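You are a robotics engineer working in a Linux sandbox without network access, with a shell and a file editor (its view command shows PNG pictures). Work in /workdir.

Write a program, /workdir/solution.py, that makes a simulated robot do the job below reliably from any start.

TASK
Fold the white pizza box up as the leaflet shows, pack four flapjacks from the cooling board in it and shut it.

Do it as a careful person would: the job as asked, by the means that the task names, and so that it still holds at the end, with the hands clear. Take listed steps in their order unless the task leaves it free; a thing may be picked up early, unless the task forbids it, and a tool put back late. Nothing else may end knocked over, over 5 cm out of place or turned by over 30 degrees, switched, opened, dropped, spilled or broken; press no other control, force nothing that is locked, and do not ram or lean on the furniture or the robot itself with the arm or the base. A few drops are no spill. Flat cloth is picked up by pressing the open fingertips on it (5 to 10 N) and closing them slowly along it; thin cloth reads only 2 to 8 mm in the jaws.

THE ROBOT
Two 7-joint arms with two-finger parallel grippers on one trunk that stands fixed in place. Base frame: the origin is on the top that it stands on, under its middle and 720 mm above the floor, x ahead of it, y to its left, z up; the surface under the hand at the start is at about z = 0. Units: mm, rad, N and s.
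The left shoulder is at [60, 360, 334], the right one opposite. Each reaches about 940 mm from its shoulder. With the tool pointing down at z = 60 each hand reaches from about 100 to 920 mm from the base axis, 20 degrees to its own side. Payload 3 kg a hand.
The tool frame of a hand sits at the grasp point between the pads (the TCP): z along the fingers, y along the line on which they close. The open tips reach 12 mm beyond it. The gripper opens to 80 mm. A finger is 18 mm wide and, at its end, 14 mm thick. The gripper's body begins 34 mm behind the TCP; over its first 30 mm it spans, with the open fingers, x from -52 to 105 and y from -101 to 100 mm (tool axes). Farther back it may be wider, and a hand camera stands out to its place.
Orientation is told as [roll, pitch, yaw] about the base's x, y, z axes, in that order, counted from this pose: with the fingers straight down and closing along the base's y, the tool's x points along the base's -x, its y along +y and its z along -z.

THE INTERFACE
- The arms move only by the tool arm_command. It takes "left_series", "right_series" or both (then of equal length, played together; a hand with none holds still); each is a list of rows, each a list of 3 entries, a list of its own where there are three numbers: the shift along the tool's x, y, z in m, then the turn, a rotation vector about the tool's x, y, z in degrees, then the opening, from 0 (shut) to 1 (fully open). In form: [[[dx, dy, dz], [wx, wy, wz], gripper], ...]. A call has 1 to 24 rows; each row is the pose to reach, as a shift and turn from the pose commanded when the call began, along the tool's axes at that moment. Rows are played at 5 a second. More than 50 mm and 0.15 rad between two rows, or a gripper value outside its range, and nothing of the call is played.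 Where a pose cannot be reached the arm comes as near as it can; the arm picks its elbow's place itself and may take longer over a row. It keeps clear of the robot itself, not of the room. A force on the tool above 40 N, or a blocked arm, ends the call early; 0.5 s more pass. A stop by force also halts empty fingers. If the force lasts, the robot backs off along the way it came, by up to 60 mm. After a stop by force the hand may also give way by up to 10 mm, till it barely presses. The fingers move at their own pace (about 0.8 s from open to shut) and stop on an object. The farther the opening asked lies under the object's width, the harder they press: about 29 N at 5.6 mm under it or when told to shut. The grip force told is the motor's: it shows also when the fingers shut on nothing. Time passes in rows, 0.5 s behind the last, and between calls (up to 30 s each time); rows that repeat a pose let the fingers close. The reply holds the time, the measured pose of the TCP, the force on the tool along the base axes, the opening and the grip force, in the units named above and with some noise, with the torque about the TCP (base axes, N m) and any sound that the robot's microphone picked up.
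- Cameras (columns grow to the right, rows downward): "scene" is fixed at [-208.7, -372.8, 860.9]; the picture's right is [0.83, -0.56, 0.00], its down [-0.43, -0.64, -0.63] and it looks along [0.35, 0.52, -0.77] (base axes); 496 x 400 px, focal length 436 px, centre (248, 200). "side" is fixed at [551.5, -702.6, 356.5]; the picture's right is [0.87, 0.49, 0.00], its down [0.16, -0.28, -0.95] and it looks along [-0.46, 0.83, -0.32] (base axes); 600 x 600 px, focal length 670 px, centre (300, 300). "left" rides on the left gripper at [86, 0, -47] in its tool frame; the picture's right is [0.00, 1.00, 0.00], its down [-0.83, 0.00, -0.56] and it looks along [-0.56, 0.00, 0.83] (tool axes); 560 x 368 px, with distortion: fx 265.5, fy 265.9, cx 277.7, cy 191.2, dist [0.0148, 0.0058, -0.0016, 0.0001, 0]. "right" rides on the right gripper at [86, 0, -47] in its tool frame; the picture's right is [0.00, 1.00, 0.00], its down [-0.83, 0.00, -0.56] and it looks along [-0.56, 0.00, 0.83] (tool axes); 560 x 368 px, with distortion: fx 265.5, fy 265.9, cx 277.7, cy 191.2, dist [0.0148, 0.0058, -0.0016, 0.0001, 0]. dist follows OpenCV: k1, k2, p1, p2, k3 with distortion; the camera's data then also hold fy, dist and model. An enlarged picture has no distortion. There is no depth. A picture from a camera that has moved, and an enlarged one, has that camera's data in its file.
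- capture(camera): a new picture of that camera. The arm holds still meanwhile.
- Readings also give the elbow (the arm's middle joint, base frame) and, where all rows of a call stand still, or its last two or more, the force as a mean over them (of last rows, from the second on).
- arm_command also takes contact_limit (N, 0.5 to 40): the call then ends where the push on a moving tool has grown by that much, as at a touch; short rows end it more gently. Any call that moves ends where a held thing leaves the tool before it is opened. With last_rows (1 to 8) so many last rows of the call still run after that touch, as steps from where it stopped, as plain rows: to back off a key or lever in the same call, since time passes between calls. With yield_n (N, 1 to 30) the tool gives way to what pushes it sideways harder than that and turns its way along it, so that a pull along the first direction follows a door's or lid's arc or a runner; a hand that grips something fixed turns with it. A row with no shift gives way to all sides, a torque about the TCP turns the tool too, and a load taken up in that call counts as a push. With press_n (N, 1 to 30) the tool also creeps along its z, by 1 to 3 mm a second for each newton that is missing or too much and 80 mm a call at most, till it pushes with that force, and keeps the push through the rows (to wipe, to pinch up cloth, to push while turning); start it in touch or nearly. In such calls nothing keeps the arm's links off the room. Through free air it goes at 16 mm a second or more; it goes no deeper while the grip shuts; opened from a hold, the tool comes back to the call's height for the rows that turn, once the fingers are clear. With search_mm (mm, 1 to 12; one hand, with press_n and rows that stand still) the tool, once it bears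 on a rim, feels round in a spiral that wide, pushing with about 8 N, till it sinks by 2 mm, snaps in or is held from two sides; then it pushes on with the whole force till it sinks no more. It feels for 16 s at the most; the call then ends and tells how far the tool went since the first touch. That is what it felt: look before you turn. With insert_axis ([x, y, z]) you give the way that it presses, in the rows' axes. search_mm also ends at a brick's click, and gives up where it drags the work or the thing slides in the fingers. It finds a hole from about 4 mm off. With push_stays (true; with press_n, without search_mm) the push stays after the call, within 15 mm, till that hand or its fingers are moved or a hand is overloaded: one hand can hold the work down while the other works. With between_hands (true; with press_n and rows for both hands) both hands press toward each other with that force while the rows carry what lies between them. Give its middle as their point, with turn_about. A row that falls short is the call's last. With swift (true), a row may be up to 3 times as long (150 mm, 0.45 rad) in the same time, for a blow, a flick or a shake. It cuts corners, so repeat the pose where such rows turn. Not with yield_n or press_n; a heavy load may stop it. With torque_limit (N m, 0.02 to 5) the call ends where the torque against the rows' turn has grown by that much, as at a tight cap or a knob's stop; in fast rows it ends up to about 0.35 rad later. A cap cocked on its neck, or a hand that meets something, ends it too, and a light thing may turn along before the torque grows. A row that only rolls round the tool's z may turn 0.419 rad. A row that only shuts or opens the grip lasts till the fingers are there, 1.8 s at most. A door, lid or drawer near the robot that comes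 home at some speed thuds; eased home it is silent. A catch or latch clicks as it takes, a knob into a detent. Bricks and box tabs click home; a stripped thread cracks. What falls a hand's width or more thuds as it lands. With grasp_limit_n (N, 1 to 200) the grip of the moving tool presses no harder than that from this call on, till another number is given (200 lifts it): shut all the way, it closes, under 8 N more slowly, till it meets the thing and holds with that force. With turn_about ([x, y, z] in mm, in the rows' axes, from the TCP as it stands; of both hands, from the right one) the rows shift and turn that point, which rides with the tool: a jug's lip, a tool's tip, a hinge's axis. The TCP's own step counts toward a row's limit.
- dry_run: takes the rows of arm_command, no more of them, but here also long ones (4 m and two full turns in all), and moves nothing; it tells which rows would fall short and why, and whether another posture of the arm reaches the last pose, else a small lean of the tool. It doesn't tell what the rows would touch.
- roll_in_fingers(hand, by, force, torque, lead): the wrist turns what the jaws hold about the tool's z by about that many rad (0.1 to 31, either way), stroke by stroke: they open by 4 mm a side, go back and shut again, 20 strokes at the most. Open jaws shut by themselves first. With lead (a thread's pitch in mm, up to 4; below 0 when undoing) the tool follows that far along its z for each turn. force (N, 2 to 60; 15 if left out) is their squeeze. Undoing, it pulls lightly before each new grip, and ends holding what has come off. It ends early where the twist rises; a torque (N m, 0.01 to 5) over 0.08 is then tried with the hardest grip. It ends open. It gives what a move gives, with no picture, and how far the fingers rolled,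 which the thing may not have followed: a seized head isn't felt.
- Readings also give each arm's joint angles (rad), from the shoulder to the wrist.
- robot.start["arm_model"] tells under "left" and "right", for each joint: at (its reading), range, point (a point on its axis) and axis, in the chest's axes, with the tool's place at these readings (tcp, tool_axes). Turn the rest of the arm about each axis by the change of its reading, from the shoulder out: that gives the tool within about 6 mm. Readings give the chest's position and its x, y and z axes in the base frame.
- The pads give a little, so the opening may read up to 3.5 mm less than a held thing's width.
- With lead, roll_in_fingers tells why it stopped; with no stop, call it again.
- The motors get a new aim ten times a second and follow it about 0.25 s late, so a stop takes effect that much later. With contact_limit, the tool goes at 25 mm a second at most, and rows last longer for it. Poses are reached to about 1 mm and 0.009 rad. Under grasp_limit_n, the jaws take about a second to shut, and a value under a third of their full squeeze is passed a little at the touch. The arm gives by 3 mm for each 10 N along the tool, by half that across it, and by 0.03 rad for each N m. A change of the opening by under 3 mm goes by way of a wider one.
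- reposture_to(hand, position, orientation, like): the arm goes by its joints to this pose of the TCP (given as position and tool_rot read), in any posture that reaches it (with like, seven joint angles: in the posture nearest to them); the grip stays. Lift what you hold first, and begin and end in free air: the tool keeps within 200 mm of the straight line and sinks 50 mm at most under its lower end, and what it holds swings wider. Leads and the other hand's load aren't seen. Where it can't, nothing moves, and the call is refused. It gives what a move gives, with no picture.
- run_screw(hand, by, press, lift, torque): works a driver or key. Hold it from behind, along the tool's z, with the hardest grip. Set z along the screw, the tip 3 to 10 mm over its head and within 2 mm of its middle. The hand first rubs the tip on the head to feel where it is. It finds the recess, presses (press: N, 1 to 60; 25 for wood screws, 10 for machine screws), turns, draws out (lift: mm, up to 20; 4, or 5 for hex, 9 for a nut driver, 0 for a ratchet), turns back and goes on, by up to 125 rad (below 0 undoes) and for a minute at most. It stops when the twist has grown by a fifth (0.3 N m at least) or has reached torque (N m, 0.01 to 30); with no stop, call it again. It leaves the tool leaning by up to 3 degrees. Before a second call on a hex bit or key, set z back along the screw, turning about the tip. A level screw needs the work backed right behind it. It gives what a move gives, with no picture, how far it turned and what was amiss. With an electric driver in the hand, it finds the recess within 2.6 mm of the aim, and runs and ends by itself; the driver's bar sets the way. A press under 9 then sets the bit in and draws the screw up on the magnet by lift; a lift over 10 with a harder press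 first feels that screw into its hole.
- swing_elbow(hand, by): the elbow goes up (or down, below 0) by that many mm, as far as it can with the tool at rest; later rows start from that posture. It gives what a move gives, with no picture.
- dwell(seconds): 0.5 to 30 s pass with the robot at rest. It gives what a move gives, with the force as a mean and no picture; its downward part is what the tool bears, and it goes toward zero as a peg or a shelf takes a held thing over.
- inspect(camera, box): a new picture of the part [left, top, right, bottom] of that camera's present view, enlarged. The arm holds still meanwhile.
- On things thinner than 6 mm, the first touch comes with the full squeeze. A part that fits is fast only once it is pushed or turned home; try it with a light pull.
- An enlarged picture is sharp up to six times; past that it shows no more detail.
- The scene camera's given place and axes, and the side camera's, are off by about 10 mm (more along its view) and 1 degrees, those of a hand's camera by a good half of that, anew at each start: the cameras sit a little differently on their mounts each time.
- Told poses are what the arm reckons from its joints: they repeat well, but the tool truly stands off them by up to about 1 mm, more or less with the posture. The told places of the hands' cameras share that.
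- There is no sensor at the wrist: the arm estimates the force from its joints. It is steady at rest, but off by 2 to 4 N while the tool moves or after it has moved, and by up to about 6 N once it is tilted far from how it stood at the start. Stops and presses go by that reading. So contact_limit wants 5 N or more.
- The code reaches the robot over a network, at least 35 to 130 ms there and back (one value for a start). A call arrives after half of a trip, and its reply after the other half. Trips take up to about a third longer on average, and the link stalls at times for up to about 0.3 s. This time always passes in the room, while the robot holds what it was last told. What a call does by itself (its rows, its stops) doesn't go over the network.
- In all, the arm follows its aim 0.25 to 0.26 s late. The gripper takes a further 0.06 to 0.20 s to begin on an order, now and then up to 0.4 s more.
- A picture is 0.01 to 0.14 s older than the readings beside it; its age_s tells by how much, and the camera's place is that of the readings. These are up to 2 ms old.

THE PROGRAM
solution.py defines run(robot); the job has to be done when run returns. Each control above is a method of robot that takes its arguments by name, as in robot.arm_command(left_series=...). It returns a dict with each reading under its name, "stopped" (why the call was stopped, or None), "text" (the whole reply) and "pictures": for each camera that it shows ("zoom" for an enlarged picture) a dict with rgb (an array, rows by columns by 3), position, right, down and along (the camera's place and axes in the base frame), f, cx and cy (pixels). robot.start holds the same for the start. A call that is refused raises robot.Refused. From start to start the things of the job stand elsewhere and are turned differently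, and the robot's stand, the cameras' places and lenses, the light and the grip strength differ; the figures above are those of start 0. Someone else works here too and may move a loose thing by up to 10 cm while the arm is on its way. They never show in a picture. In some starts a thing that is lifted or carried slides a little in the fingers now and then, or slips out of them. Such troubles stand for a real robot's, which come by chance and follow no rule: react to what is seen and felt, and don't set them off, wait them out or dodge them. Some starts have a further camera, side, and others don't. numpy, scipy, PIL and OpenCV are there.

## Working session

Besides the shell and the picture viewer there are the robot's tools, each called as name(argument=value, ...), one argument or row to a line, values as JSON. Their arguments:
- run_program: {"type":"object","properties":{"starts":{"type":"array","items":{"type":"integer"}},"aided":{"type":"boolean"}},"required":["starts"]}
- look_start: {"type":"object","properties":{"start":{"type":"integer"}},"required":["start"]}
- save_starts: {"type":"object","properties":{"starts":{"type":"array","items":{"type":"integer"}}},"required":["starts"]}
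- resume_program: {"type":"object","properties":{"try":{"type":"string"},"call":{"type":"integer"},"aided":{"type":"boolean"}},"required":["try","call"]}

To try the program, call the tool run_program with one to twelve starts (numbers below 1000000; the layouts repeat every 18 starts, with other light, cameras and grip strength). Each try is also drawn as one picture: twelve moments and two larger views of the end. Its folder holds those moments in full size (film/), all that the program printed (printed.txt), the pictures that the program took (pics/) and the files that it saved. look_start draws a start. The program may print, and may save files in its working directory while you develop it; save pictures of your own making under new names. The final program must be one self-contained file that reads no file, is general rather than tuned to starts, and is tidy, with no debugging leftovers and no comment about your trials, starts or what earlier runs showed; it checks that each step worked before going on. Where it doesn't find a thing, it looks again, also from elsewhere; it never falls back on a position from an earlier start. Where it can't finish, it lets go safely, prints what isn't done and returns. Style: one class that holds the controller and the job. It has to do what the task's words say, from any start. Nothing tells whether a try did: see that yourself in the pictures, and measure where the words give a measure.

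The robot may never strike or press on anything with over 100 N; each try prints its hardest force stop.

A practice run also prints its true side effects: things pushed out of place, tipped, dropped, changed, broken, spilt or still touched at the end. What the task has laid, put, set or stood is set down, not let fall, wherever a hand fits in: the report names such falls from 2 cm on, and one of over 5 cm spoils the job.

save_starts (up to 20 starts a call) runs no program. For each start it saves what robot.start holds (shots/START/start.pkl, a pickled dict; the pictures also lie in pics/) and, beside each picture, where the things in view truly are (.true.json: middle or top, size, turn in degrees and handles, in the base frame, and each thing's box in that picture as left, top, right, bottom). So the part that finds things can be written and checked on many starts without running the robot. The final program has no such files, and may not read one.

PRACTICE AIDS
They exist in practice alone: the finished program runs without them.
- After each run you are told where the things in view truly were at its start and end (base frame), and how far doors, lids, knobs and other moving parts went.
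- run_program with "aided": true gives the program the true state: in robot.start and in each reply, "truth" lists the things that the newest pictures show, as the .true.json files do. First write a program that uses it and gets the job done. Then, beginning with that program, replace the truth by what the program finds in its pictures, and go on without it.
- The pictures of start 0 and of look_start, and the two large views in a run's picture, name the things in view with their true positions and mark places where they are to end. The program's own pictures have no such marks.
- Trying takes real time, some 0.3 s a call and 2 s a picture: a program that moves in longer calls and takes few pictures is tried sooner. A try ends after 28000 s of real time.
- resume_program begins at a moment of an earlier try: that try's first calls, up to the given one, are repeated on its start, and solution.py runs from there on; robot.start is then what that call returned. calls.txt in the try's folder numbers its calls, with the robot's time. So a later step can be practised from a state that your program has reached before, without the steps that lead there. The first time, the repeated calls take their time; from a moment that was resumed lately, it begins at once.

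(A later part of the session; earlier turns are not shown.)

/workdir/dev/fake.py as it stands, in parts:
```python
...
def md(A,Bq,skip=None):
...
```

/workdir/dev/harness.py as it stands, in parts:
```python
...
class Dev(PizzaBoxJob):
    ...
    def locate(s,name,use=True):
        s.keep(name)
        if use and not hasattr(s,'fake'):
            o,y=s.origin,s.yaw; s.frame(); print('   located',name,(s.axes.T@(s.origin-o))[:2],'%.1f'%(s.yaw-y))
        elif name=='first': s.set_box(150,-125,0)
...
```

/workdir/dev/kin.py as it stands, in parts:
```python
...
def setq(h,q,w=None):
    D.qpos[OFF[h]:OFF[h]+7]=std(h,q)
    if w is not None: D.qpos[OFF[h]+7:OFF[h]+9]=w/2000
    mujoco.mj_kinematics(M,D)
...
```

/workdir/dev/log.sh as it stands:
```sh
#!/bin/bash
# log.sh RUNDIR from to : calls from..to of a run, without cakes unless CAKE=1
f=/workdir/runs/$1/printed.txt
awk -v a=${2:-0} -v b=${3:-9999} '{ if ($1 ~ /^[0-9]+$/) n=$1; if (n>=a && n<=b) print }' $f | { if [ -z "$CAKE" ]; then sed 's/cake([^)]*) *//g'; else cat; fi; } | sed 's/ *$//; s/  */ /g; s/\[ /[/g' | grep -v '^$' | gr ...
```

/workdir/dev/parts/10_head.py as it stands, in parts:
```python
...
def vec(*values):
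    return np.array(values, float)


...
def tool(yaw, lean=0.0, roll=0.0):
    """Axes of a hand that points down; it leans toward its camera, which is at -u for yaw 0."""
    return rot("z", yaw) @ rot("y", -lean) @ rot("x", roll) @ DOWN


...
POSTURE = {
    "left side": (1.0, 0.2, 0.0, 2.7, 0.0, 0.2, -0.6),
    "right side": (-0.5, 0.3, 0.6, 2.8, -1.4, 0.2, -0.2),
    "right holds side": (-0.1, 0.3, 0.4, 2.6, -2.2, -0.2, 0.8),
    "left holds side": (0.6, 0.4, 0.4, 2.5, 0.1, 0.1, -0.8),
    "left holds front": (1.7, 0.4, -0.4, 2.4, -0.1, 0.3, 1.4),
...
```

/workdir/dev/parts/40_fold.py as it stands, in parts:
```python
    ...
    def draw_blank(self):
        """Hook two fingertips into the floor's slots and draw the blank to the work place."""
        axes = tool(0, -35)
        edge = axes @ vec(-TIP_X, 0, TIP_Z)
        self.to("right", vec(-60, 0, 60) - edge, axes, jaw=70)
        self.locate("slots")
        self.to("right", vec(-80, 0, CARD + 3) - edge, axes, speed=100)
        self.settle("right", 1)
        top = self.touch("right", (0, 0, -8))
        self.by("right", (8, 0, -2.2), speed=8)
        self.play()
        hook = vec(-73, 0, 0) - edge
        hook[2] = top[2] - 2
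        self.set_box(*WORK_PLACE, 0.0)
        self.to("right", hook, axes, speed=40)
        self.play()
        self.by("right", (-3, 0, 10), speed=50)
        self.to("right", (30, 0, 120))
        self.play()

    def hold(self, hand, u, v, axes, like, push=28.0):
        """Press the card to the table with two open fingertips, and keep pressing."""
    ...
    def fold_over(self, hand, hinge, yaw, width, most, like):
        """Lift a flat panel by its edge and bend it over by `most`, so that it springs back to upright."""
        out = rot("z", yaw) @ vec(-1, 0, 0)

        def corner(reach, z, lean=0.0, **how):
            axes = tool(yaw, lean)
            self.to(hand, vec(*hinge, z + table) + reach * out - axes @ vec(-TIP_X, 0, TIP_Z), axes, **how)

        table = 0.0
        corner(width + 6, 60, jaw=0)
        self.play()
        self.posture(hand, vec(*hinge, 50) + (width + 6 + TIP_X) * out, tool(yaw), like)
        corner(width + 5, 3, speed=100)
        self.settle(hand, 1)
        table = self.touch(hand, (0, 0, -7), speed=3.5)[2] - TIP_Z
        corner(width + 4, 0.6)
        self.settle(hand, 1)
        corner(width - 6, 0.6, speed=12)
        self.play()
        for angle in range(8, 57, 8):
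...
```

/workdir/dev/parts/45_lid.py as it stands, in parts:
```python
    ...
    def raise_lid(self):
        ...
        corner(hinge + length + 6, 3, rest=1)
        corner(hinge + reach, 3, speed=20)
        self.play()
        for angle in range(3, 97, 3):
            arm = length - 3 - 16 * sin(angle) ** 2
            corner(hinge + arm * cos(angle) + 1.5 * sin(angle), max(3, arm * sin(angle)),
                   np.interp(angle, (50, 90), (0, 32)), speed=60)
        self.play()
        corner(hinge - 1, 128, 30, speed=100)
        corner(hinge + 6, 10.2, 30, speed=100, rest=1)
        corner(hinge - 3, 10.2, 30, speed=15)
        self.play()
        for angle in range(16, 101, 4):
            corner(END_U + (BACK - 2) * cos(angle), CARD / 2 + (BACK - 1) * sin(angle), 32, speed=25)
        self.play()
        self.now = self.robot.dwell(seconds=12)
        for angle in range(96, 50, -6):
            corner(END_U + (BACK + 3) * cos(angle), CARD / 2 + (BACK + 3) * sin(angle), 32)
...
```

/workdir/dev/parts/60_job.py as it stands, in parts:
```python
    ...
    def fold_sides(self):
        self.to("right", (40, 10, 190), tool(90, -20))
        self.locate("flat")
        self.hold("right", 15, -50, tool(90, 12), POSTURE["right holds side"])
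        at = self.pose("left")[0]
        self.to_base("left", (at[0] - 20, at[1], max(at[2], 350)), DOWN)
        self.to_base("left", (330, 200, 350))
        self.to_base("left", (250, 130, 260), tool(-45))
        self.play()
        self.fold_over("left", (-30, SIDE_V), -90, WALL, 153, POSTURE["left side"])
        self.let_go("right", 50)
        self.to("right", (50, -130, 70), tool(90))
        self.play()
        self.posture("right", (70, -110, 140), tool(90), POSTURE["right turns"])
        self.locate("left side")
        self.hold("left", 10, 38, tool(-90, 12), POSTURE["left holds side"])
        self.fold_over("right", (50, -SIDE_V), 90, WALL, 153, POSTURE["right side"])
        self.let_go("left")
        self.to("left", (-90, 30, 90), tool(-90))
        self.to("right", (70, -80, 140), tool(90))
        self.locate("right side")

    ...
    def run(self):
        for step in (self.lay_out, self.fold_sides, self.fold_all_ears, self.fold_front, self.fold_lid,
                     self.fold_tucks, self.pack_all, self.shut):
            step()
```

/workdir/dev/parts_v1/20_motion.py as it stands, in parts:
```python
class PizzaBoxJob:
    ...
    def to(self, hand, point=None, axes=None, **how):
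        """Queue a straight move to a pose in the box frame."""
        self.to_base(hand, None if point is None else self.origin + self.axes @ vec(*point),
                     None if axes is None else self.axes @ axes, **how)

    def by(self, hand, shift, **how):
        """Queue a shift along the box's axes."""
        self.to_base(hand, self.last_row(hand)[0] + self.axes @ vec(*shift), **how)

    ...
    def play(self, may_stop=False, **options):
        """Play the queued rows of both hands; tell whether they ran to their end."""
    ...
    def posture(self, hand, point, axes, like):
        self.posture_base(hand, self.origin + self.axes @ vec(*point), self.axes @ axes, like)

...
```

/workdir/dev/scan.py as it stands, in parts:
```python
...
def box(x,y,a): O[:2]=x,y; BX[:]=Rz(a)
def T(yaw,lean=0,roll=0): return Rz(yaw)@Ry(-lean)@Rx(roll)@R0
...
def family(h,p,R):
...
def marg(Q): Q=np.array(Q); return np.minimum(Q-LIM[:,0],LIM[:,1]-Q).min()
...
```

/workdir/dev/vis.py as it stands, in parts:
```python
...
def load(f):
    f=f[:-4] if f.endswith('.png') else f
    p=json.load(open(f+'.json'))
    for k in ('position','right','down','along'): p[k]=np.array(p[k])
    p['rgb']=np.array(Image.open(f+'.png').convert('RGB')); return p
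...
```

resume_program(
  try="064_start5",
  call=28,
  aided=true,
)

```text
start 5: the program ran to its end; ended at 57 s after 2 calls; force stops 0; side effects: bake box is still touched; bake box left side is still touched; picture: runs/065_start5/film.png
truly, at the start (base frame, mm): white pizza box middle [179.0, -124.0, 2.0], turned -95.0 degrees; flapjack middle [202.0, 226.0, 19.0], turned -91.0 degrees; white pizza box inside top [181.0, -124.0, 3.0], turned -95.0 degrees; flapjack middle [98.0, 226.0, 19.0], turned -84.0 degrees; flapjack middle [202.0, 134.0, 19.0], turned -83.0 degrees; flapjack middle [98.0, 134.0, 19.0], turned -87.0 degrees; leaflet middle [469.0, 302.0, 133.0], turned -81.0 degrees; white pizza box lid flap middle [465.0, -148.0, 2.0], turned to 0.0 degrees (shut 90.0, open 0.0); white pizza box left lid wing middle [385.0, -55.0, 2.0], turned to 0.0 degrees (shut 90.0, open 0.0); white pizza box lid middle [375.0, -140.0, 2.0], turned to 0.0 degrees (shut 90.0, open 0.0); light switch middle [739.0, 550.0, 430.0], turned to 8.0 degrees (shut -8.0, open 8.0); white pizza box left back ear middle [287.0, -37.0, 2.0], turned to 0.0 degrees (shut 90.0, open 0.0); white pizza box right lid wing middle [370.0, -227.0, 2.0], turned to 0.0 degrees (shut 90.0, open 0.0); white pizza box back wall middle [280.0, -132.0, 2.0], turned to -0.0 degrees (shut 90.0, open 0.0); white pizza box right back ear middle [271.0, -227.0, 2.0], turned to 0.0 degrees (shut 90.0, open 0.0); white pizza box left side middle [187.0, -29.0, 2.0], turned to 0.0 degrees (shut 90.0, open 0.0)
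truly, at the end (base frame, mm): white pizza box middle [321.0, -125.0, 2.0], turned -90.0 degrees; flapjack middle [202.0, 226.0, 19.0], turned -91.0 degrees; white pizza box inside top [323.0, -125.0, 3.0], turned -90.0 degrees; flapjack middle [98.0, 226.0, 19.0], turned -84.0 degrees; flapjack middle [202.0, 134.0, 19.0], turned -83.0 degrees; white pizza box left side middle [321.0, -39.0, 18.0], turned to 60.0 degrees (shut 90.0, open 0.0); white pizza box right side middle [320.0, -221.0, 2.0], turned to 0.3 degrees (shut 90.0, open 0.0); white pizza box left front ear middle [220.0, -39.0, 18.0], turned to 0.0 degrees (shut 90.0, open 0.0); white pizza box right back ear middle [420.0, -221.0, 2.0], turned to 0.2 degrees (shut 90.0, open 0.0); white pizza box back wall middle [422.0, -126.0, 2.0], turned to 0.3 degrees (shut 90.0, open 0.0); white pizza box right front ear middle [219.0, -220.0, 2.0], turned to 0.0 degrees (shut 90.0, open 0.0); white pizza box front wall middle [220.0, -125.0, 2.0], turned to 0.1 degrees (shut 90.0, open 0.0); white pizza box left back ear middle [421.0, -40.0, 18.0], turned to 0.1 degrees (shut 90.0, open 0.0); white pizza box wall top middle [198.0, -124.0, 2.0], turned to -0.0 degrees (shut 90.0, open 0.0); white pizza box inner wall middle [176.0, -124.0, 2.0], turned to -0.0 degrees (shut 90.0, open 0.0); white pizza box right lid wing middle [519.0, -213.0, 2.0], turned to 0.0 degrees (shut 90.0, open 0.0)
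truly, parts that move: white pizza box lid flap turns from 90 (shut) to 0 (open) degrees: 0 at the start, 0 to 0 on the way, 0 at the end; white pizza box left lid wing turns from 90 (shut) to 0 (open) degrees: 0 at the start, 0 to 0 on the way, 0 at the end; white pizza box lid turns from 90 (shut) to 0 (open) degrees: 0 at the start, 0 to 0 on the way, 0 at the end; light switch turns from -8 (shut) to 8 (open) degrees: 8 at the start, 8 to 8 on the way, 8 at the end; white pizza box left back ear turns from 90 (shut) to 0 (open) degrees: 0 at the start, 0 to 0.2 on the way, 0.1 at the end; white pizza box right lid wing turns from 90 (shut) to 0 (open) degrees: 0 at the start, 0 to 0 on the way, 0 at the end; white pizza box back wall turns from 90 (shut) to 0 (open) degrees: -0 at the start, -0 to 0.3 on the way, 0.3 at the end; white pizza box right back ear turns from 90 (shut) to 0 (open) degrees: 0 at the start, 0 to 0.2 on the way, 0.2 at the end
```

```bash
cd /workdir; dev/log.sh 065_start5
```

```text
1 test t55 L[-30.3 105.5 35.5] F[1 7 -7] w0.0 BOX(321,-125,2 y0 t0) ls=60
2 test dwel t56 L[-30.3 105.4 35.6] F[0 7 -7] w0.0 R[15. -49.5 16.3] F[0 -9 27] w64.0
```

```bash
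cd /workdir/dev; cat scan.py; sed -n 1,200p kin.py | cut -c1-220 | head -120
```

```text
from fake import *
np.set_printoptions(precision=2)
O=V(320,-108,0); BX=np.eye(3)
def box(x,y,a): O[:2]=x,y; BX[:]=Rz(a)
def T(yaw,lean=0,roll=0): return Rz(yaw)@Ry(-lean)@Rx(roll)@R0
SH={'left':V(60,360),'right':V(60,-360)}
def family(h,p,R):
    m=1 if h=='right' else -1
    az=np.arctan2(p[1]-SH[h][1],p[0]-60)*m; out=[]
    yaw=np.arctan2(-R[1,0],-R[0,0])
    if h=='right' and yaw<-1.0: yaw+=2*np.pi
    if h=='left' and yaw>2.4: yaw-=2*np.pi
    for q3 in np.arange(-1.4,1.41,.2):
        best=None
        for q5,q6 in((0,.5),(1.2,.4),(-1.2,.4),(2.2,.4),(-2.2,.4),(0,-.2),(1,-.2),(-1,-.2)):
            q=np.array([az-q3,.4,q3,2.5,q5,q6,az-m*yaw-q5]); W=np.ones(7); W[2]=0
            q,e=ik(h,np.clip(q,LIM[:,0],LIM[:,1]),p,R,60,W)
            if e<.3 and not any(np.abs(q-o).max()<.05 for o in out): out.append(q)
    return out
def follow(h,q,path):
    Q=[q]
    for a,b in zip(path,path[1:]):
        for k,P in enumerate(B.seg(None,a,b,15,.05)):
            q,e=ik(h,q,*P)
            if e>.5: return None
            if k%3==2: Q.append(q)
        Q.append(q)
    return Q
def marg(Q): Q=np.array(Q); return np.minimum(Q-LIM[:,0],LIM[:,1]-Q).min()
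def options(h,path,w):
    path=[(O+BX@V(*p),BX@R) for p,R in path]; out=[]
    for q in family(h,*path[0]):
        Q=follow(h,q,path)
        if Q is None or marg(Q)<.08: continue
        c=(99,)
        for x in Q: setq(h,x,w); c=min(c,md(G[h],G['w'],skipw))
        out.append((Q,marg(Q),c))
    return out
def scan(h,path,hold,w=0,wh=64,n=3):
    o='left' if h=='right' else 'right'
    A=options(h,path,w); Bo=options(o,hold,wh); res=[]
    for Q,m,c in A:
        for Qh,mh,ch in Bo:
            setq(o,Qh[-1],wh); d=(99,)
            for x in Q: setq(h,x,w); d=min(d,md(G['left'],G['right']))
            sc=min(d[0],60)+min(c[0],40)+min(ch[0],40)+100*min(m,.4)+100*min(mh,.4)-5*abs(Q[0][4])-5*abs(Qh[0][4])-10*abs(Q[0][2])-10*abs(Qh[0][2])
            res.append((sc,d,c,ch,m,mh,Q[0],Qh[0]))
    res.sort(key=lambda r:-r[0]); print(h,len(A),len(Bo))
    for r in res[:n]: print('  ',*r[1],'|',*r[2],'|',*r[3],'| m %.2f %.2f'%r[4:6],r[6].round(1).tolist(),r[7].round(1).tolist())
import numpy as np, pickle, mujoco
from scipy.spatial.transform import Rotation as Rot
from base import *
AM=pickle.load(open('/workdir/shots/0/start.pkl','rb'))['arm_model']
LIM=np.array(AM['right']['range'])
def arm_xml(h):
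    m=1 if h=='right' else -1
    return f'''<body name="{h}0" pos="0.06 {-0.36*m} 0.001">
 <geom name="{h}_l0" type="capsule" fromto="0 0 0.03 0 0 0.1" size="0.075"/>
 <body pos="0 0 0.333"><joint name="{h}1"/><geom name="{h}_l1" type="capsule" fromto="0 0 -0.2 0 0 -0.05" size="0.06"/>
 <body quat="1 -1 0 0"><joint name="{h}2"/><geom name="{h}_l2" type="capsule" fromto="0 0 -0.07 0 0 0.07" size="0.06"/>
 <body pos="0 -0.316 0" quat="1 1 0 0"><joint name="{h}3"/><geom name="{h}_l3" type="capsule" fromto="0 0 -0.22 0 0 -0.07" size="0.06"/>
 <body pos="0.0825 0 0" quat="1 1 0 0"><joint name="{h}4"/><geom name="{h}_l4" type="capsule" fromto="0 0 -0.06 0 0 0.06" size="0.058"/>
 <body pos="-0.0825 0.384 0" quat="1 -1 0 0"><joint name="{h}5"/><geom name="{h}_l5a" type="capsule" fromto="0 0 -0.31 0 0 -0.21" size="0.058"/>
   <geom name="{h}_l5b" type="capsule" fromto="0 0.06 -0.2 0 0.095 -0.04" size="0.03"/><geom name="{h}_l5c" type="cylinder" fromto="0 0.015 0 0 0.125 0" size="0.049"/>
 <body quat="1 1 0 0"><joint name="{h}6"/><geom name="{h}_l6a" type="cylinder" fromto="0 0 -0.02 0 0 0.05" size="0.048"/><geom name="{h}_l6b" type="cylinder" fromto="0.088 -0.052 0 0.088 0.08 0" size="0.044"/>
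   <geom name="{h}_l6c" type="capsule" fromto="0 0 0.005 0.088 0.02 0" size="0.045"/>
 <body pos="0.088 0 0" quat="1 1 0 0"><joint name="{h}7"/><geom name="{h}_l7" type="cylinder" fromto="0 0 0.05 0 0 0.107" size="0.044"/>
 <body name="{h}_tcp" pos="0 0 0.207" euler="0 0 180">
   <geom name="{h}_nub" type="box" pos="0 0.06 -0.125" size="0.03 0.028 0.018"/>
   <geom name="{h}_hand" type="mesh" mesh="hand"/>
   <geom name="{h}_bbox" type="box" pos="-0.04 0 -0.06" size="0.012 0.02 0.018"/>
   <geom name="{h}_cam" type="box" pos="0.087 0 -0.067" euler="0 -34 0" size="0.014 0.014 0.014"/>
   <geom name="{h}_stalk" type="capsule" fromto="0.03 0 -0.092 0.08 0 -0.07" size="0.007"/>
   <body><joint name="{h}f1" type="slide" axis="0 1 0"/><geom name="{h}_f1" type="mesh" mesh="fing"/><geom name="{h}_t1" type="box" pos="0 0.0067 0.0033" size="0.0088 0.0067 0.0087"/></body>
   <body euler="0 0 180"><joint name="{h}f2" type="slide" axis="0 1 0"/><geom name="{h}_f2" type="mesh" mesh="fing"/><geom name="{h}_t2" type="box" pos="0 0.0067 0.0033" size="0.0088 0.0067 0.0087"/></body>
 </body></body></body></body></body></body></body></body></body>'''
def vs(L): return ' '.join('%g'%(c/1000) for p in L for c in p)
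HAND=[(sx*x,sy*y,z) for sx in(-1,1) for sy in(-1,1) for x,y,z in((17,96,-34),(21,101,-42),(28,99,-95),(28,88,-106))]
FING=[(sx*x,y,z) for sx in(-1,1) for x,y,z in((9,9,-5.4),(9,15,-5.4),(10.5,25,-22),(10.5,25,-34),(10.5,11,-34))]
XML=f'''<mujoco><compiler angle="degree"/><default><geom contype="0" conaffinity="0"/></default><asset><mesh name="hand" vertex="{vs(HAND)}"/><mesh name="fing" vertex="{vs(FING)}"/></asset><worldbody>
<geom name="w_table" type="box" pos="0.3 0 -0.02" size="0.4 0.8 0.02"/>
<geom name="w_foot" type="cylinder" fromto="0 0 0 0 0 0.09" size="0.05"/>
<geom name="w_bracket" type="box" pos="-0.01 0 0.10" size="0.085 0.035 0.015"/>
<geom name="w_pole" type="capsule" fromto="0.004 0 0.1 -0.183 0 0.9" size="0.022"/>
<geom name="w_board" type="box" pos="0.125 0.18 0.004" size="0.12 0.11 0.004"/>
<geom name="w_cakes" type="box" pos="0.125 0.18 0.019" size="0.105 0.072 0.011"/>
<geom name="w_sill" type="box" pos="0.65 -0.48 0.012" size="0.05 0.3 0.014"/><geom name="w_frame" type="box" pos="0.71 -0.5 0.4" size="0.04 0.3 0.4"/><geom name="w_wall" type="box" pos="0.75 0 0.5" size="0.05 0.8 0.5"/>
<geom name="w_leaflet" type="mesh" mesh="leaf"/>
{arm_xml('left')}{arm_xml('right')}</worldbody><asset><mesh name="leaf" vertex="{vs([(x,y,z) for y in (68,530) for x,z in ((325 if y<100 else 295,0),(570,0),(475 if y<100 else 445,265),(540,265))])}"/></asset></mujoco>''
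M=mujoco.MjModel.from_xml_string(XML); D=mujoco.MjData(M)
def std(h,q):
    m=1 if h=='right' else -1
    return np.array([m*q[0],q[1],m*q[2],-q[3],m*q[4],np.pi-q[5],m*q[6]])
SG={h:np.array([m,1,m,-1,m,-1,m]) for h,m in(('right',1),('left',-1))}
OFF={'left':0,'right':9}
def setq(h,q,w=None):
    D.qpos[OFF[h]:OFF[h]+7]=std(h,q)
    if w is not None: D.qpos[OFF[h]+7:OFF[h]+9]=w/2000
    mujoco.mj_kinematics(M,D)
def fk(h,q):
    setq(h,q); b=D.body(h+'_tcp'); return b.xpos*1000,b.xmat.reshape(3,3).copy()
def jac(h):
    p=D.body(h+'_tcp').xpos; a=D.xaxis[OFF[h]:OFF[h]+7]; c=D.xanchor[OFF[h]:OFF[h]+7]
    return np.r_[np.cross(a,p-c).T,a.T]*SG[h]
G={k:[i for i in range(M.ngeom) if M.geom(i).name.startswith(k)] for k in('left','right','w')}
def mind(A,Bq,skip=None):
    best=(200,'','')
    for i in A:
        for j in Bq:
            if np.linalg.norm(D.geom_xpos[i]-D.geom_xpos[j])-M.geom_rbound[i]-M.geom_rbound[j]>best[0]/1000: continue
            if skip and skip(M.geom(i).name,M.geom(j).name): continue
            d=mujoco.mj_geomDistance(M,D,i,j,0.2,None)*1000
            if d<best[0]: best=(round(d,1),M.geom(i).name,M.geom(j).name)
    return best
def ik(h,q,p,R,it=30,W=np.ones(7)):
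    q=np.array(q,float)
    for k in range(it):
        a,A=fk(h,q); e=np.r_[(p-a)/1000,Rot.from_matrix(R@A.T).as_rotvec()]
        if np.abs(e).max()<2e-5: break
        J=jac(h)*W
        for _ in range(3):
            d=W*(J.T@np.linalg.solve(J@J.T+1e-5*np.eye(6),e)); d*=min(1,.3/np.abs(d).max())
            bad=(q+d<LIM[:,0])|(q+d>LIM[:,1])
            if not bad.any(): break
            J[:,bad]=0
        q=np.clip(q+d,LIM[:,0],LIM[:,1])
    return q,np.linalg.norm(e[:3])*1000+np.linalg.norm(e[3:])*200
```

```bash
cd /workdir/dev; cat > /tmp/s1.py <<'E'
import sys; sys.path.insert(0,'/workdir/dev')
from scan import *
h=pickle.load(open('/workdir/runs/064_start3/hist.pkl','rb'))
def tab(QL,wl,cands,w):
  for p,yaw,lean,roll in cands:
    R=Ry(roll)@T(yaw,lean); out=[]
    for q in family('right',O+BX@V(*p),BX@R):
        if marg([q])<.1: continue
        setq('right',q,w); d=(99,)
        c=md(G['right'],G['w'],skipw)
        for x in QL: setq('left',x,wl); d=min(d,md(G['left'],G['right']))
        if c[0]>8: out.append((q[4],d[0],q[0],q[2]))
    out.sort(); print(p,yaw,lean,roll,' '.join('%.1f:%d'%o[:2] for o in out[::1] if o[1]>18)[:200])
box(321,-116,0)
tab([h[n-1]['left_joint angles'] for n in (28,30,31,32)],0,[((u,-50,17),y,l,0) for u in(15,35) for y in (70,90,110,130) for l in(12,22)],64)
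print()
box(365,-115,5); QL=[h[114]['left_joint angles']]
box(320,-116,0); QL=[ik('left',QL[0],O+V(-78,43,21),T(-90))[0]]
tab(QL,10,[((-78,-64,56),y,l,r) for y in (70,90,110) for l in(12,22,30) for r in (0,15)],0)
E
python3 /tmp/s1.py
```

```text
(15, -50, 17) 70 12 0 -2.2:31 -2.0:31 -1.9:31 -1.9:31 -1.0:31 -0.7:31 -0.5:31 -0.2:31 0.0:31 0.4:30
(15, -50, 17) 70 22 0 -2.4:36 -2.2:36 2.1:20 2.2:36 2.2:36 2.2:36 2.3:36 2.3:36 2.4:36 2.5:36
(15, -50, 17) 90 12 0 -2.5:29 -1.9:29 -1.8:29 -1.7:29 -1.7:29 -1.7:29 -1.4:29 -1.3:29 -1.1:29 -0.6:29 -0.2:29 0.2:29
(15, -50, 17) 90 22 0 -2.7:37 -2.3:37 -1.9:37 -1.9:37 -1.1:37 -0.9:37 -0.6:37 -0.3:37 0.1:37 0.6:23 1.9:37 1.9:37 1.9:37 1.9:37 1.9:37 1.9:37 1.9:37 1.9:26 2.0:37 2.3:37
(15, -50, 17) 110 12 0 -2.7:34 -2.3:32 -2.0:32 -1.8:32 -1.6:32 -1.5:32 -1.3:32 0.1:32
(15, -50, 17) 110 22 0 -2.6:40 -2.2:40 -1.9:40 -1.6:40 -1.4:40 -0.0:40 1.2:30 1.4:39 1.4:40 1.5:40 1.5:40 1.6:40 1.6:40 1.6:40 1.7:40 1.7:22
(15, -50, 17) 130 12 0 -2.6:28 -2.3:28 -1.4:28 -1.2:28 -0.7:28
(15, -50, 17) 130 22 0 -2.6:36 -1.3:36 0.2:36 1.2:21 1.3:25 1.4:28 1.4:27
(35, -50, 17) 70 12 0 -2.0:25 -1.9:25 -1.9:25 -1.8:25 -1.3:25 -1.1:25 -0.9:25 -0.6:25 -0.3:25 0.0:25
(35, -50, 17) 70 22 0 -2.3:35 -2.1:35 -0.0:35 2.1:35 2.1:20 2.1:35 2.1:35 2.2:35 2.2:35 2.3:35 2.4:35
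(35, -50, 17) 90 12 0 -2.7:37 -2.1:37 -1.7:37 -1.7:37 -1.6:37 -1.6:37 -1.6:37 -1.5:37 -1.2:37 -1.0:37 -0.3:37 0.3:22 1.6:21 1.9:20
(35, -50, 17) 90 22 0 -1.9:44 -1.8:44 -1.8:44 -1.2:44 -1.1:44 -0.8:44 -0.3:44 0.1:44 1.8:44 1.8:44 1.8:44 1.8:44 1.8:44 1.8:44 1.8:44 1.9:44 1.9:28 1.9:44
(35, -50, 17) 110 12 0 -2.5:39 -2.2:39 -1.9:39 -1.5:39 -1.4:39 -1.1:40
(35, -50, 17) 110 22 0 -2.7:47 -2.3:47 -2.1:47 -1.5:47 -1.2:47 0.0:47 1.0:25 1.2:42 1.3:46 1.4:47 1.4:47 1.5:47 1.5:47 1.6:47 1.6:46 1.7:26
(35, -50, 17) 130 12 0 -2.6:40 -2.4:40 -1.4:40 -1.1:40 -0.5:40
(35, -50, 17) 130 22 0 -1.2:49 -0.3:49 0.7:20 0.9:20 1.0:24 1.1:29 1.2:33 1.2:33 1.3:33 1.4:34

(-78, -64, 56) 70 12 0 
(-78, -64, 56) 70 12 15 
(-78, -64, 56) 70 22 0 
(-78, -64, 56) 70 22 15 -1.8:23
(-78, -64, 56) 70 30 0 
(-78, -64, 56) 70 30 15 
(-78, -64, 56) 90 12 0 
(-78, -64, 56) 90 12 15 
(-78, -64, 56) 90 22 0 -2.1:27
(-78, -64, 56) 90 22 15 -2.7:25 -2.3:25 -2.1:25 -1.9:25
(-78, -64, 56) 90 30 0 
(-78, -64, 56) 90 30 15 -2.4:35 -2.0:35 -1.8:35
(-78, -64, 56) 110 12 0 
(-78, -64, 56) 110 12 15 
(-78, -64, 56) 110 22 0 
(-78, -64, 56) 110 22 15 -2.6:21
(-78, -64, 56) 110 30 0 -2.0:32 -1.6:32 -1.6:32
(-78, -64, 56) 110 30 15 1.2:30 1.2:30 1.2:30 1.3:30 1.3:30 1.3:30 1.3:30 1.3:30 1.3:30 1.4:30/workdir/dev/kin.py:73: RuntimeWarning: divide by zero encountered in scalar divide
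  d=W*(J.T@np.linalg.solve(J@J.T+1e-5*np.eye(6),e)); d*=min(1,.3/np.abs(d).max())
```

```bash
cd /workdir/dev; python3 - <<'E'
p='parts/60_job.py'; s=open(p).read()
s=s.replace('''        self.hold("right", 15, -50, tool(90, 12), POSTURE["right holds side"])
''','''        self.to("right", (120, -50, 140), tool(90))
        self.play()
        self.posture("right", (120, -50, 140), tool(90), POSTURE["right turns"])
        self.locate("flat")
        self.hold("right", 22, -50, tool(90, 12), POSTURE["right side"])
''').replace('''        self.to("right", (50, -130, 70), tool(90))
        self.play()
        self.posture("right", (70, -110, 140), tool(90), POSTURE["right turns"])
        self.locate("left side")
''','''        self.to("right", (90, -70, 130), tool(90), jaw=80)
        self.locate("left side")
        self.to("right", (70, -130, 90), tool(90))
        self.play()
''').replace('self.to("right", (70, -80, 140), tool(90))','self.to("right", (90, -70, 130), tool(90), jaw=80)')
open(p,'w').write(s)
p='parts/40_fold.py'; s=open(p).read()
s=s.replace('''        corner(width + 6, 60, jaw=0)
        self.play()
        self.posture(hand, vec(*hinge, 50) +''','''        corner(width + 6, 68, jaw=0)
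        self.play()
        self.posture(hand, vec(*hinge, 80) +''')
s=s.replace('''        self.by("right", (8, 0, -2.2), speed=8)
''','''        self.by("right", (8, 0, -2.2), speed=8)
        self.to("right", jaw=50, rest=2)
''')
open(p,'w').write(s)
p='parts/45_lid.py'; s=open(p).read()
s=s.replace('''        corner(hinge - 1, 128, 30, speed=100)
''','''        corner(hinge - 24, 150, 32, speed=60)
        corner(hinge - 24, 100, 32, speed=60)
''')
open(p,'w').write(s)
E
./mk.sh <<'E'
def test(j): j.run()
E
python3 fake.py 1 14 | cut -c1-170 | grep -v roll_front
```

```text
   9 keep 848 r  arms 99   | world 20 right_hand w_bracket | j4 0.05  [ 0.85 -0.05  0.36  2.99  1.    0.71  0.28]
  10 draw_blank 224 r  arms 99   | world 8 right_hand w_bracket | j4 0.07  [0.89 0.24 0.41 2.91 1.23 0.52 0.07]
 235 let_go 253 r  arms 9 left_nub right_bbox | world 78 right_cam w_table | j4 0.50  [-0.86  0.75  1.31  2.54 -0.83  0.87 -1.98]
 241 click_tabs 379 r POST arms 43 left_nub right_hand | world 99   | j6 0.08  [ 0.42  0.29 -0.24  2.41 -2.54 -0.49  1.22]
 254 fold_lid 725 r  arms 22 left_l7 right_bbox | world 99   | j6 0.09  [ 0.21  0.3  -0.03  2.36 -2.67 -0.49  1.33]
 257 fold_lid 726 r POST arms 37 left_nub right_hand | world 99   | j6 0.09  [-1.    0.26  1.29  2.69 -0.61  0.45 -0.91]
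 296 raise_lid 440 r  arms 45 left_hand right_bbox | world 9 right_cam w_table | j4 0.60  [-0.72  0.91  1.11  2.44 -0.71  0.98 -2.1 ]
time 617
```

run_program(
  starts=[5,9,10,11],
  aided=true,
)

```text
start 5: the program ran to its end; ended at 32 s after 18 calls; force stops 0; side effects: none; picture: runs/066_start5/film.png
truly, at the start (base frame, mm): white pizza box middle [179.0, -124.0, 2.0], turned -95.0 degrees; flapjack middle [202.0, 226.0, 19.0], turned -91.0 degrees; white pizza box inside top [181.0, -124.0, 3.0], turned -95.0 degrees; flapjack middle [98.0, 226.0, 19.0], turned -84.0 degrees; flapjack middle [202.0, 134.0, 19.0], turned -83.0 degrees; flapjack middle [98.0, 134.0, 19.0], turned -87.0 degrees; leaflet middle [469.0, 302.0, 133.0], turned -81.0 degrees; white pizza box lid flap middle [465.0, -148.0, 2.0], turned to 0.0 degrees (shut 90.0, open 0.0); white pizza box left lid wing middle [385.0, -55.0, 2.0], turned to 0.0 degrees (shut 90.0, open 0.0); white pizza box lid middle [375.0, -140.0, 2.0], turned to 0.0 degrees (shut 90.0, open 0.0); light switch middle [739.0, 550.0, 430.0], turned to 8.0 degrees (shut -8.0, open 8.0); white pizza box left back ear middle [287.0, -37.0, 2.0], turned to 0.0 degrees (shut 90.0, open 0.0); white pizza box right lid wing middle [370.0, -227.0, 2.0], turned to 0.0 degrees (shut 90.0, open 0.0); white pizza box back wall middle [280.0, -132.0, 2.0], turned to -0.0 degrees (shut 90.0, open 0.0); white pizza box right back ear middle [271.0, -227.0, 2.0], turned to 0.0 degrees (shut 90.0, open 0.0); white pizza box left side middle [187.0, -29.0, 2.0], turned to 0.0 degrees (shut 90.0, open 0.0)
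truly, at the end (base frame, mm): white pizza box middle [317.0, -126.0, 2.0], turned -98.0 degrees; flapjack middle [202.0, 226.0, 19.0], turned -91.0 degrees; white pizza box inside top [318.0, -126.0, 3.0], turned -98.0 degrees; flapjack middle [98.0, 226.0, 19.0], turned -84.0 degrees; flapjack middle [202.0, 134.0, 19.0], turned -83.0 degrees; flapjack middle [98.0, 134.0, 19.0], turned -87.0 degrees; white pizza box right side middle [303.0, -220.0, 2.0], turned to 0.1 degrees (shut 90.0, open 0.0); white pizza box right back ear middle [402.0, -234.0, 2.0], turned to 0.0 degrees (shut 90.0, open 0.0); white pizza box back wall middle [416.0, -140.0, 2.0], turned to -0.0 degrees (shut 90.0, open 0.0); white pizza box left side middle [330.0, -31.0, 2.0], turned to 0.1 degrees (shut 90.0, open 0.0); white pizza box right front ear middle [202.0, -206.0, 2.0], turned to 0.0 degrees (shut 90.0, open 0.0); white pizza box front wall middle [217.0, -111.0, 2.0], turned to 0.1 degrees (shut 90.0, open 0.0); white pizza box left back ear middle [429.0, -45.0, 2.0], turned to 0.2 degrees (shut 90.0, open 0.0); white pizza box right lid wing middle [501.0, -239.0, 2.0], turned to 0.0 degrees (shut 90.0, open 0.0); white pizza box lid middle [511.0, -153.0, 2.0], turned to 0.0 degrees (shut 90.0, open 0.0); white pizza box wall top middle [195.0, -108.0, 2.0], turned to -0.0 degrees (shut 90.0, open 0.0)
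truly, parts that move: white pizza box lid flap turns from 90 (shut) to 0 (open) degrees: 0 at the start, 0 to 0 on the way, 0 at the end; white pizza box left lid wing turns from 90 (shut) to 0 (open) degrees: 0 at the start, 0 to 0 on the way, 0 at the end; white pizza box lid turns from 90 (shut) to 0 (open) degrees: 0 at the start, 0 to 0 on the way, 0 at the end; light switch turns from -8 (shut) to 8 (open) degrees: 8 at the start, 8 to 8 on the way, 8 at the end; white pizza box left back ear turns from 90 (shut) to 0 (open) degrees: 0 at the start, 0 to 0.2 on the way, 0.2 at the end; white pizza box right lid wing turns from 90 (shut) to 0 (open) degrees: 0 at the start, 0 to 0 on the way, 0 at the end; white pizza box back wall turns from 90 (shut) to 0 (open) degrees: -0 at the start, -0 to -0 on the way, -0 at the end; white pizza box right back ear turns from 90 (shut) to 0 (open) degrees: 0 at the start, 0 to 0 on the way, 0 at the end

start 9: the program ran to its end; ended at 633 s after 272 calls; force stops 0; side effects: none; picture: runs/066_start9/film.png
truly, at the start (base frame, mm): white pizza box middle [188.0, -116.0, 2.0], turned -91.0 degrees; flapjack middle [98.0, 226.0, 19.0], turned -84.0 degrees; white pizza box inside top [190.0, -116.0, 3.0], turned -91.0 degrees; flapjack middle [202.0, 226.0, 19.0], turned -91.0 degrees; flapjack middle [202.0, 134.0, 19.0], turned -83.0 degrees; flapjack middle [98.0, 134.0, 19.0], turned -87.0 degrees; light switch middle [739.0, 550.0, 430.0], turned to 8.0 degrees (shut -8.0, open 8.0); leaflet middle [460.0, 300.0, 133.0], turned -95.0 degrees; white pizza box lid flap middle [475.0, -122.0, 2.0], turned to 0.0 degrees (shut 90.0, open 0.0); white pizza box left lid wing middle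 [389.0, -34.0, 2.0], turned to 0.0 degrees (shut 90.0, open 0.0); white pizza box lid middle [384.0, -120.0, 2.0], turned to 0.0 degrees (shut 90.0, open 0.0); white pizza box right lid wing middle [385.0, -206.0, 2.0], turned to 0.0 degrees (shut 90.0, open 0.0)
truly, at the end (base frame, mm): white pizza box middle [387.0, -170.0, 2.0], turned -91.0 degrees; flapjack middle [352.0, -195.0, 14.0], turned -91.0 degrees; white pizza box inside top [388.0, -170.0, 3.0], turned -91.0 degrees; flapjack middle [352.0, -143.0, 14.0], turned -91.0 degrees; flapjack middle [422.0, -196.0, 14.0], turned -91.0 degrees; flapjack middle [423.0, -144.0, 14.0], turned -91.0 degrees; white pizza box wall top middle [308.0, -169.0, 40.0], turned to 77.0 degrees (shut 90.0, open 0.0); white pizza box left side middle [388.0, -93.0, 21.0], turned to 89.5 degrees (shut 90.0, open 0.0); white pizza box right side middle [385.0, -247.0, 21.0], turned to 88.2 degrees (shut 90.0, open 0.0); white pizza box left back ear middle [469.0, -116.0, 21.0], turned to 81.2 degrees (shut 90.0, open 0.0); white pizza box right back ear middle [467.0, -227.0, 21.0], turned to 81.2 degrees (shut 90.0, open 0.0); white pizza box inner wall middle [312.0, -169.0, 22.0], turned to 101.7 degrees (shut 90.0, open 0.0); white pizza box front wall middle [305.0, -169.0, 21.0], turned to 89.4 degrees (shut 90.0, open 0.0); white pizza box left front ear middle [309.0, -116.0, 21.0], turned to 89.5 degrees (shut 90.0, open 0.0); white pizza box right front ear middle [307.0, -222.0, 21.0], turned to 89.5 degrees (shut 90.0, open 0.0); white pizza box back wall middle [487.0, -171.0, 2.0], turned to 0.0 degrees (shut 90.0, open 0.0)
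truly, parts that move: light switch turns from -8 (shut) to 8 (open) degrees: 8 at the start, 8 to 8 on the way, 8 at the end; white pizza box lid flap turns from 90 (shut) to 0 (open) degrees: 0 at the start, 0 to 0 on the way, 0 at the end; white pizza box left lid wing turns from 90 (shut) to 0 (open) degrees: 0 at the start, 0 to 0.1 on the way, 0.1 at the end; white pizza box lid turns from 90 (shut) to 0 (open) degrees: 0 at the start, -0.1 to 0.1 on the way, -0 at the end; white pizza box right lid wing turns from 90 (shut) to 0 (open) degrees: 0 at the start, 0 to 0.2 on the way, 0.1 at the end; white pizza box back wall turns from 90 (shut) to 0 (open) degrees: -0 at the start, -0.7 to 0.3 on the way, 0 at the end; white pizza box left back ear turns from 90 (shut) to 0 (open) degrees: 0 at the start, -26.2 to 151.1 on the way, 81.2 at the end; white pizza box right back ear turns from 90 (shut) to 0 (open) degrees: 0 at the start, -32.7 to 151.3 on the way, 81.2 at the end

start 10: the program ran to its end; ended at 553 s after 246 calls; force stops 1, the hardest at 42 N; side effects: bake box flap is still touched; bake box left side is still touched; picture: runs/066_start10/film.png
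truly, at the start (base frame, mm): white pizza box middle [159.0, -128.0, 2.0], turned -92.0 degrees; flapjack middle [98.0, 134.0, 19.0], turned -87.0 degrees; white pizza box inside top [160.0, -128.0, 3.0], turned -92.0 degrees; flapjack middle [202.0, 134.0, 19.0], turned -83.0 degrees; flapjack middle [202.0, 226.0, 19.0], turned -91.0 degrees; flapjack middle [98.0, 226.0, 19.0], turned -84.0 degrees; leaflet middle [459.0, 318.0, 133.0], turned -96.0 degrees; white pizza box left lid wing middle [360.0, -47.0, 2.0], turned to 0.0 degrees (shut 90.0, open 0.0); white pizza box lid flap middle [446.0, -136.0, 2.0], turned to 0.0 degrees (shut 90.0, open 0.0)
truly, at the end (base frame, mm): white pizza box middle [240.0, -129.0, 3.0], turned -92.0 degrees; flapjack middle [204.0, -153.0, 15.0], turned -92.0 degrees; white pizza box inside top [242.0, -129.0, 4.0], turned -92.0 degrees; flapjack middle [205.0, -101.0, 15.0], turned -92.0 degrees; flapjack middle [276.0, -156.0, 14.0], turned -92.0 degrees; flapjack middle [278.0, -104.0, 14.0], turned -92.0 degrees; white pizza box left side middle [242.0, -52.0, 22.0], turned to 89.5 degrees (shut 90.0, open 0.0); white pizza box lid middle [434.0, -135.0, 21.0], turned to 15.1 degrees (shut 90.0, open 0.0); white pizza box left lid wing middle [439.0, -49.0, 22.0], turned to 0.1 degrees (shut 90.0, open 0.0); white pizza box left front ear middle [163.0, -74.0, 23.0], turned to 89.5 degrees (shut 90.0, open 0.0); white pizza box back wall middle [341.0, -132.0, 2.0], turned to 0.8 degrees (shut 90.0, open 0.0); white pizza box left back ear middle [324.0, -76.0, 21.0], turned to 80.3 degrees (shut 90.0, open 0.0); white pizza box inner wall middle [166.0, -127.0, 25.0], turned to 101.5 degrees (shut 90.0, open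 0.0); white pizza box wall top middle [162.0, -127.0, 43.0], turned to 77.2 degrees (shut 90.0, open 0.0); white pizza box lid flap middle [500.0, -137.0, 54.0], turned to 102.6 degrees (shut 90.0, open 0.0); white pizza box front wall middle [159.0, -127.0, 23.0], turned to 89.4 degrees (shut 90.0, open 0.0)
truly, parts that move: white pizza box left lid wing turns from 90 (shut) to 0 (open) degrees: 0 at the start, 0 to 0.1 on the way, 0.1 at the end; white pizza box lid flap turns from 90 (shut) to 0 (open) degrees: 0 at the start, 0 to 106.6 on the way, 102.6 at the end; white pizza box lid turns from 90 (shut) to 0 (open) degrees: 0 at the start, -0.2 to 84.4 on the way, 15.1 at the end; white pizza box left back ear turns from 90 (shut) to 0 (open) degrees: 0 at the start, -25.4 to 150.6 on the way, 80.3 at the end; white pizza box back wall turns from 90 (shut) to 0 (open) degrees: -0 at the start, -1.9 to 0.8 on the way, 0.8 at the end; white pizza box right lid wing turns from 90 (shut) to 0 (open) degrees: 0 at the start, 0 to 0.1 on the way, 0.1 at the end; white pizza box right back ear turns from 90 (shut) to 0 (open) degrees: 0 at the start, -27.9 to 150.5 on the way, 80.3 at the end; white pizza box left side turns from 90 (shut) to 0 (open) degrees: 0 at the start, -0.1 to 144.9 on the way, 89.5 at the end

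start 11: the program ran to its end; ended at 219 s after 107 calls; force stops 1, the hardest at 42 N; side effects: bake box is still touched; bake box inner is still touched; picture: runs/066_start11/film.png
truly, at the start (base frame, mm): white pizza box middle [201.0, -111.0, 2.0], turned -90.0 degrees; flapjack middle [202.0, 226.0, 19.0], turned -91.0 degrees; white pizza box inside top [203.0, -111.0, 3.0], turned -90.0 degrees; flapjack middle [98.0, 226.0, 19.0], turned -84.0 degrees; flapjack middle [202.0, 134.0, 19.0], turned -83.0 degrees; flapjack middle [98.0, 134.0, 19.0], turned -87.0 degrees; leaflet middle [453.0, 307.0, 133.0], turned -91.0 degrees; white pizza box lid flap middle [488.0, -109.0, 2.0], turned to 0.0 degrees (shut 90.0, open 0.0); white pizza box left lid wing middle [399.0, -23.0, 2.0], turned to 0.0 degrees (shut 90.0, open 0.0); white pizza box lid middle [397.0, -110.0, 2.0], turned to 0.0 degrees (shut 90.0, open 0.0); white pizza box right lid wing middle [401.0, -196.0, 2.0], turned to 0.0 degrees (shut 90.0, open 0.0); white pizza box left back ear middle [300.0, -15.0, 2.0], turned to 0.0 degrees (shut 90.0, open 0.0); white pizza box back wall middle [302.0, -110.0, 2.0], turned to -0.0 degrees (shut 90.0, open 0.0)
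truly, at the end (base frame, mm): white pizza box middle [326.0, -113.0, 2.0], turned -89.0 degrees; flapjack middle [202.0, 226.0, 19.0], turned -91.0 degrees; white pizza box inside top [328.0, -113.0, 3.0], turned -89.0 degrees; flapjack middle [98.0, 226.0, 19.0], turned -84.0 degrees; flapjack middle [202.0, 134.0, 19.0], turned -83.0 degrees; flapjack middle [98.0, 134.0, 19.0], turned -87.0 degrees; white pizza box left front ear middle [251.0, -58.0, 24.0], turned to 99.7 degrees (shut 90.0, open 0.0); white pizza box wall top middle [248.0, -114.0, 42.0], turned to 31.9 degrees (shut 90.0, open 0.0); white pizza box inner wall middle [268.0, -114.0, 41.0], turned to 69.8 degrees (shut 90.0, open 0.0); white pizza box back wall middle [427.0, -112.0, 2.0], turned to 0.1 degrees (shut 90.0, open 0.0); white pizza box front wall middle [245.0, -114.0, 21.0], turned to 91.7 degrees (shut 90.0, open 0.0); white pizza box right back ear middle [409.0, -170.0, 23.0], turned to 80.0 degrees (shut 90.0, open 0.0); white pizza box left back ear middle [407.0, -54.0, 23.0], turned to 81.6 degrees (shut 90.0, open 0.0); white pizza box left side middle [325.0, -34.0, 20.0], turned to 81.3 degrees (shut 90.0, open 0.0); white pizza box right side middle [328.0, -192.0, 21.0], turned to 82.1 degrees (shut 90.0, open 0.0); white pizza box right front ear middle [254.0, -171.0, 23.0], turned to 101.1 degrees (shut 90.0, open 0.0)
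truly, parts that move: white pizza box lid flap turns from 90 (shut) to 0 (open) degrees: 0 at the start, 0 to 0 on the way, 0 at the end; white pizza box left lid wing turns from 90 (shut) to 0 (open) degrees: 0 at the start, 0 to 0.1 on the way, 0.1 at the end; white pizza box lid turns from 90 (shut) to 0 (open) degrees: 0 at the start, -0.2 to 0.1 on the way, 0 at the end; white pizza box right lid wing turns from 90 (shut) to 0 (open) degrees: 0 at the start, 0 to 0.1 on the way, 0.1 at the end; white pizza box left back ear turns from 90 (shut) to 0 (open) degrees: 0 at the start, -27.4 to 152.7 on the way, 81.6 at the end; white pizza box back wall turns from 90 (shut) to 0 (open) degrees: -0 at the start, -0.2 to 0.3 on the way, 0.1 at the end; white pizza box right back ear turns from 90 (shut) to 0 (open) degrees: 0 at the start, -32.2 to 149.5 on the way, 80 at the end; white pizza box left side turns from 90 (shut) to 0 (open) degrees: 0 at the start, -0.1 to 145.7 on the way, 81.3 at the end
```

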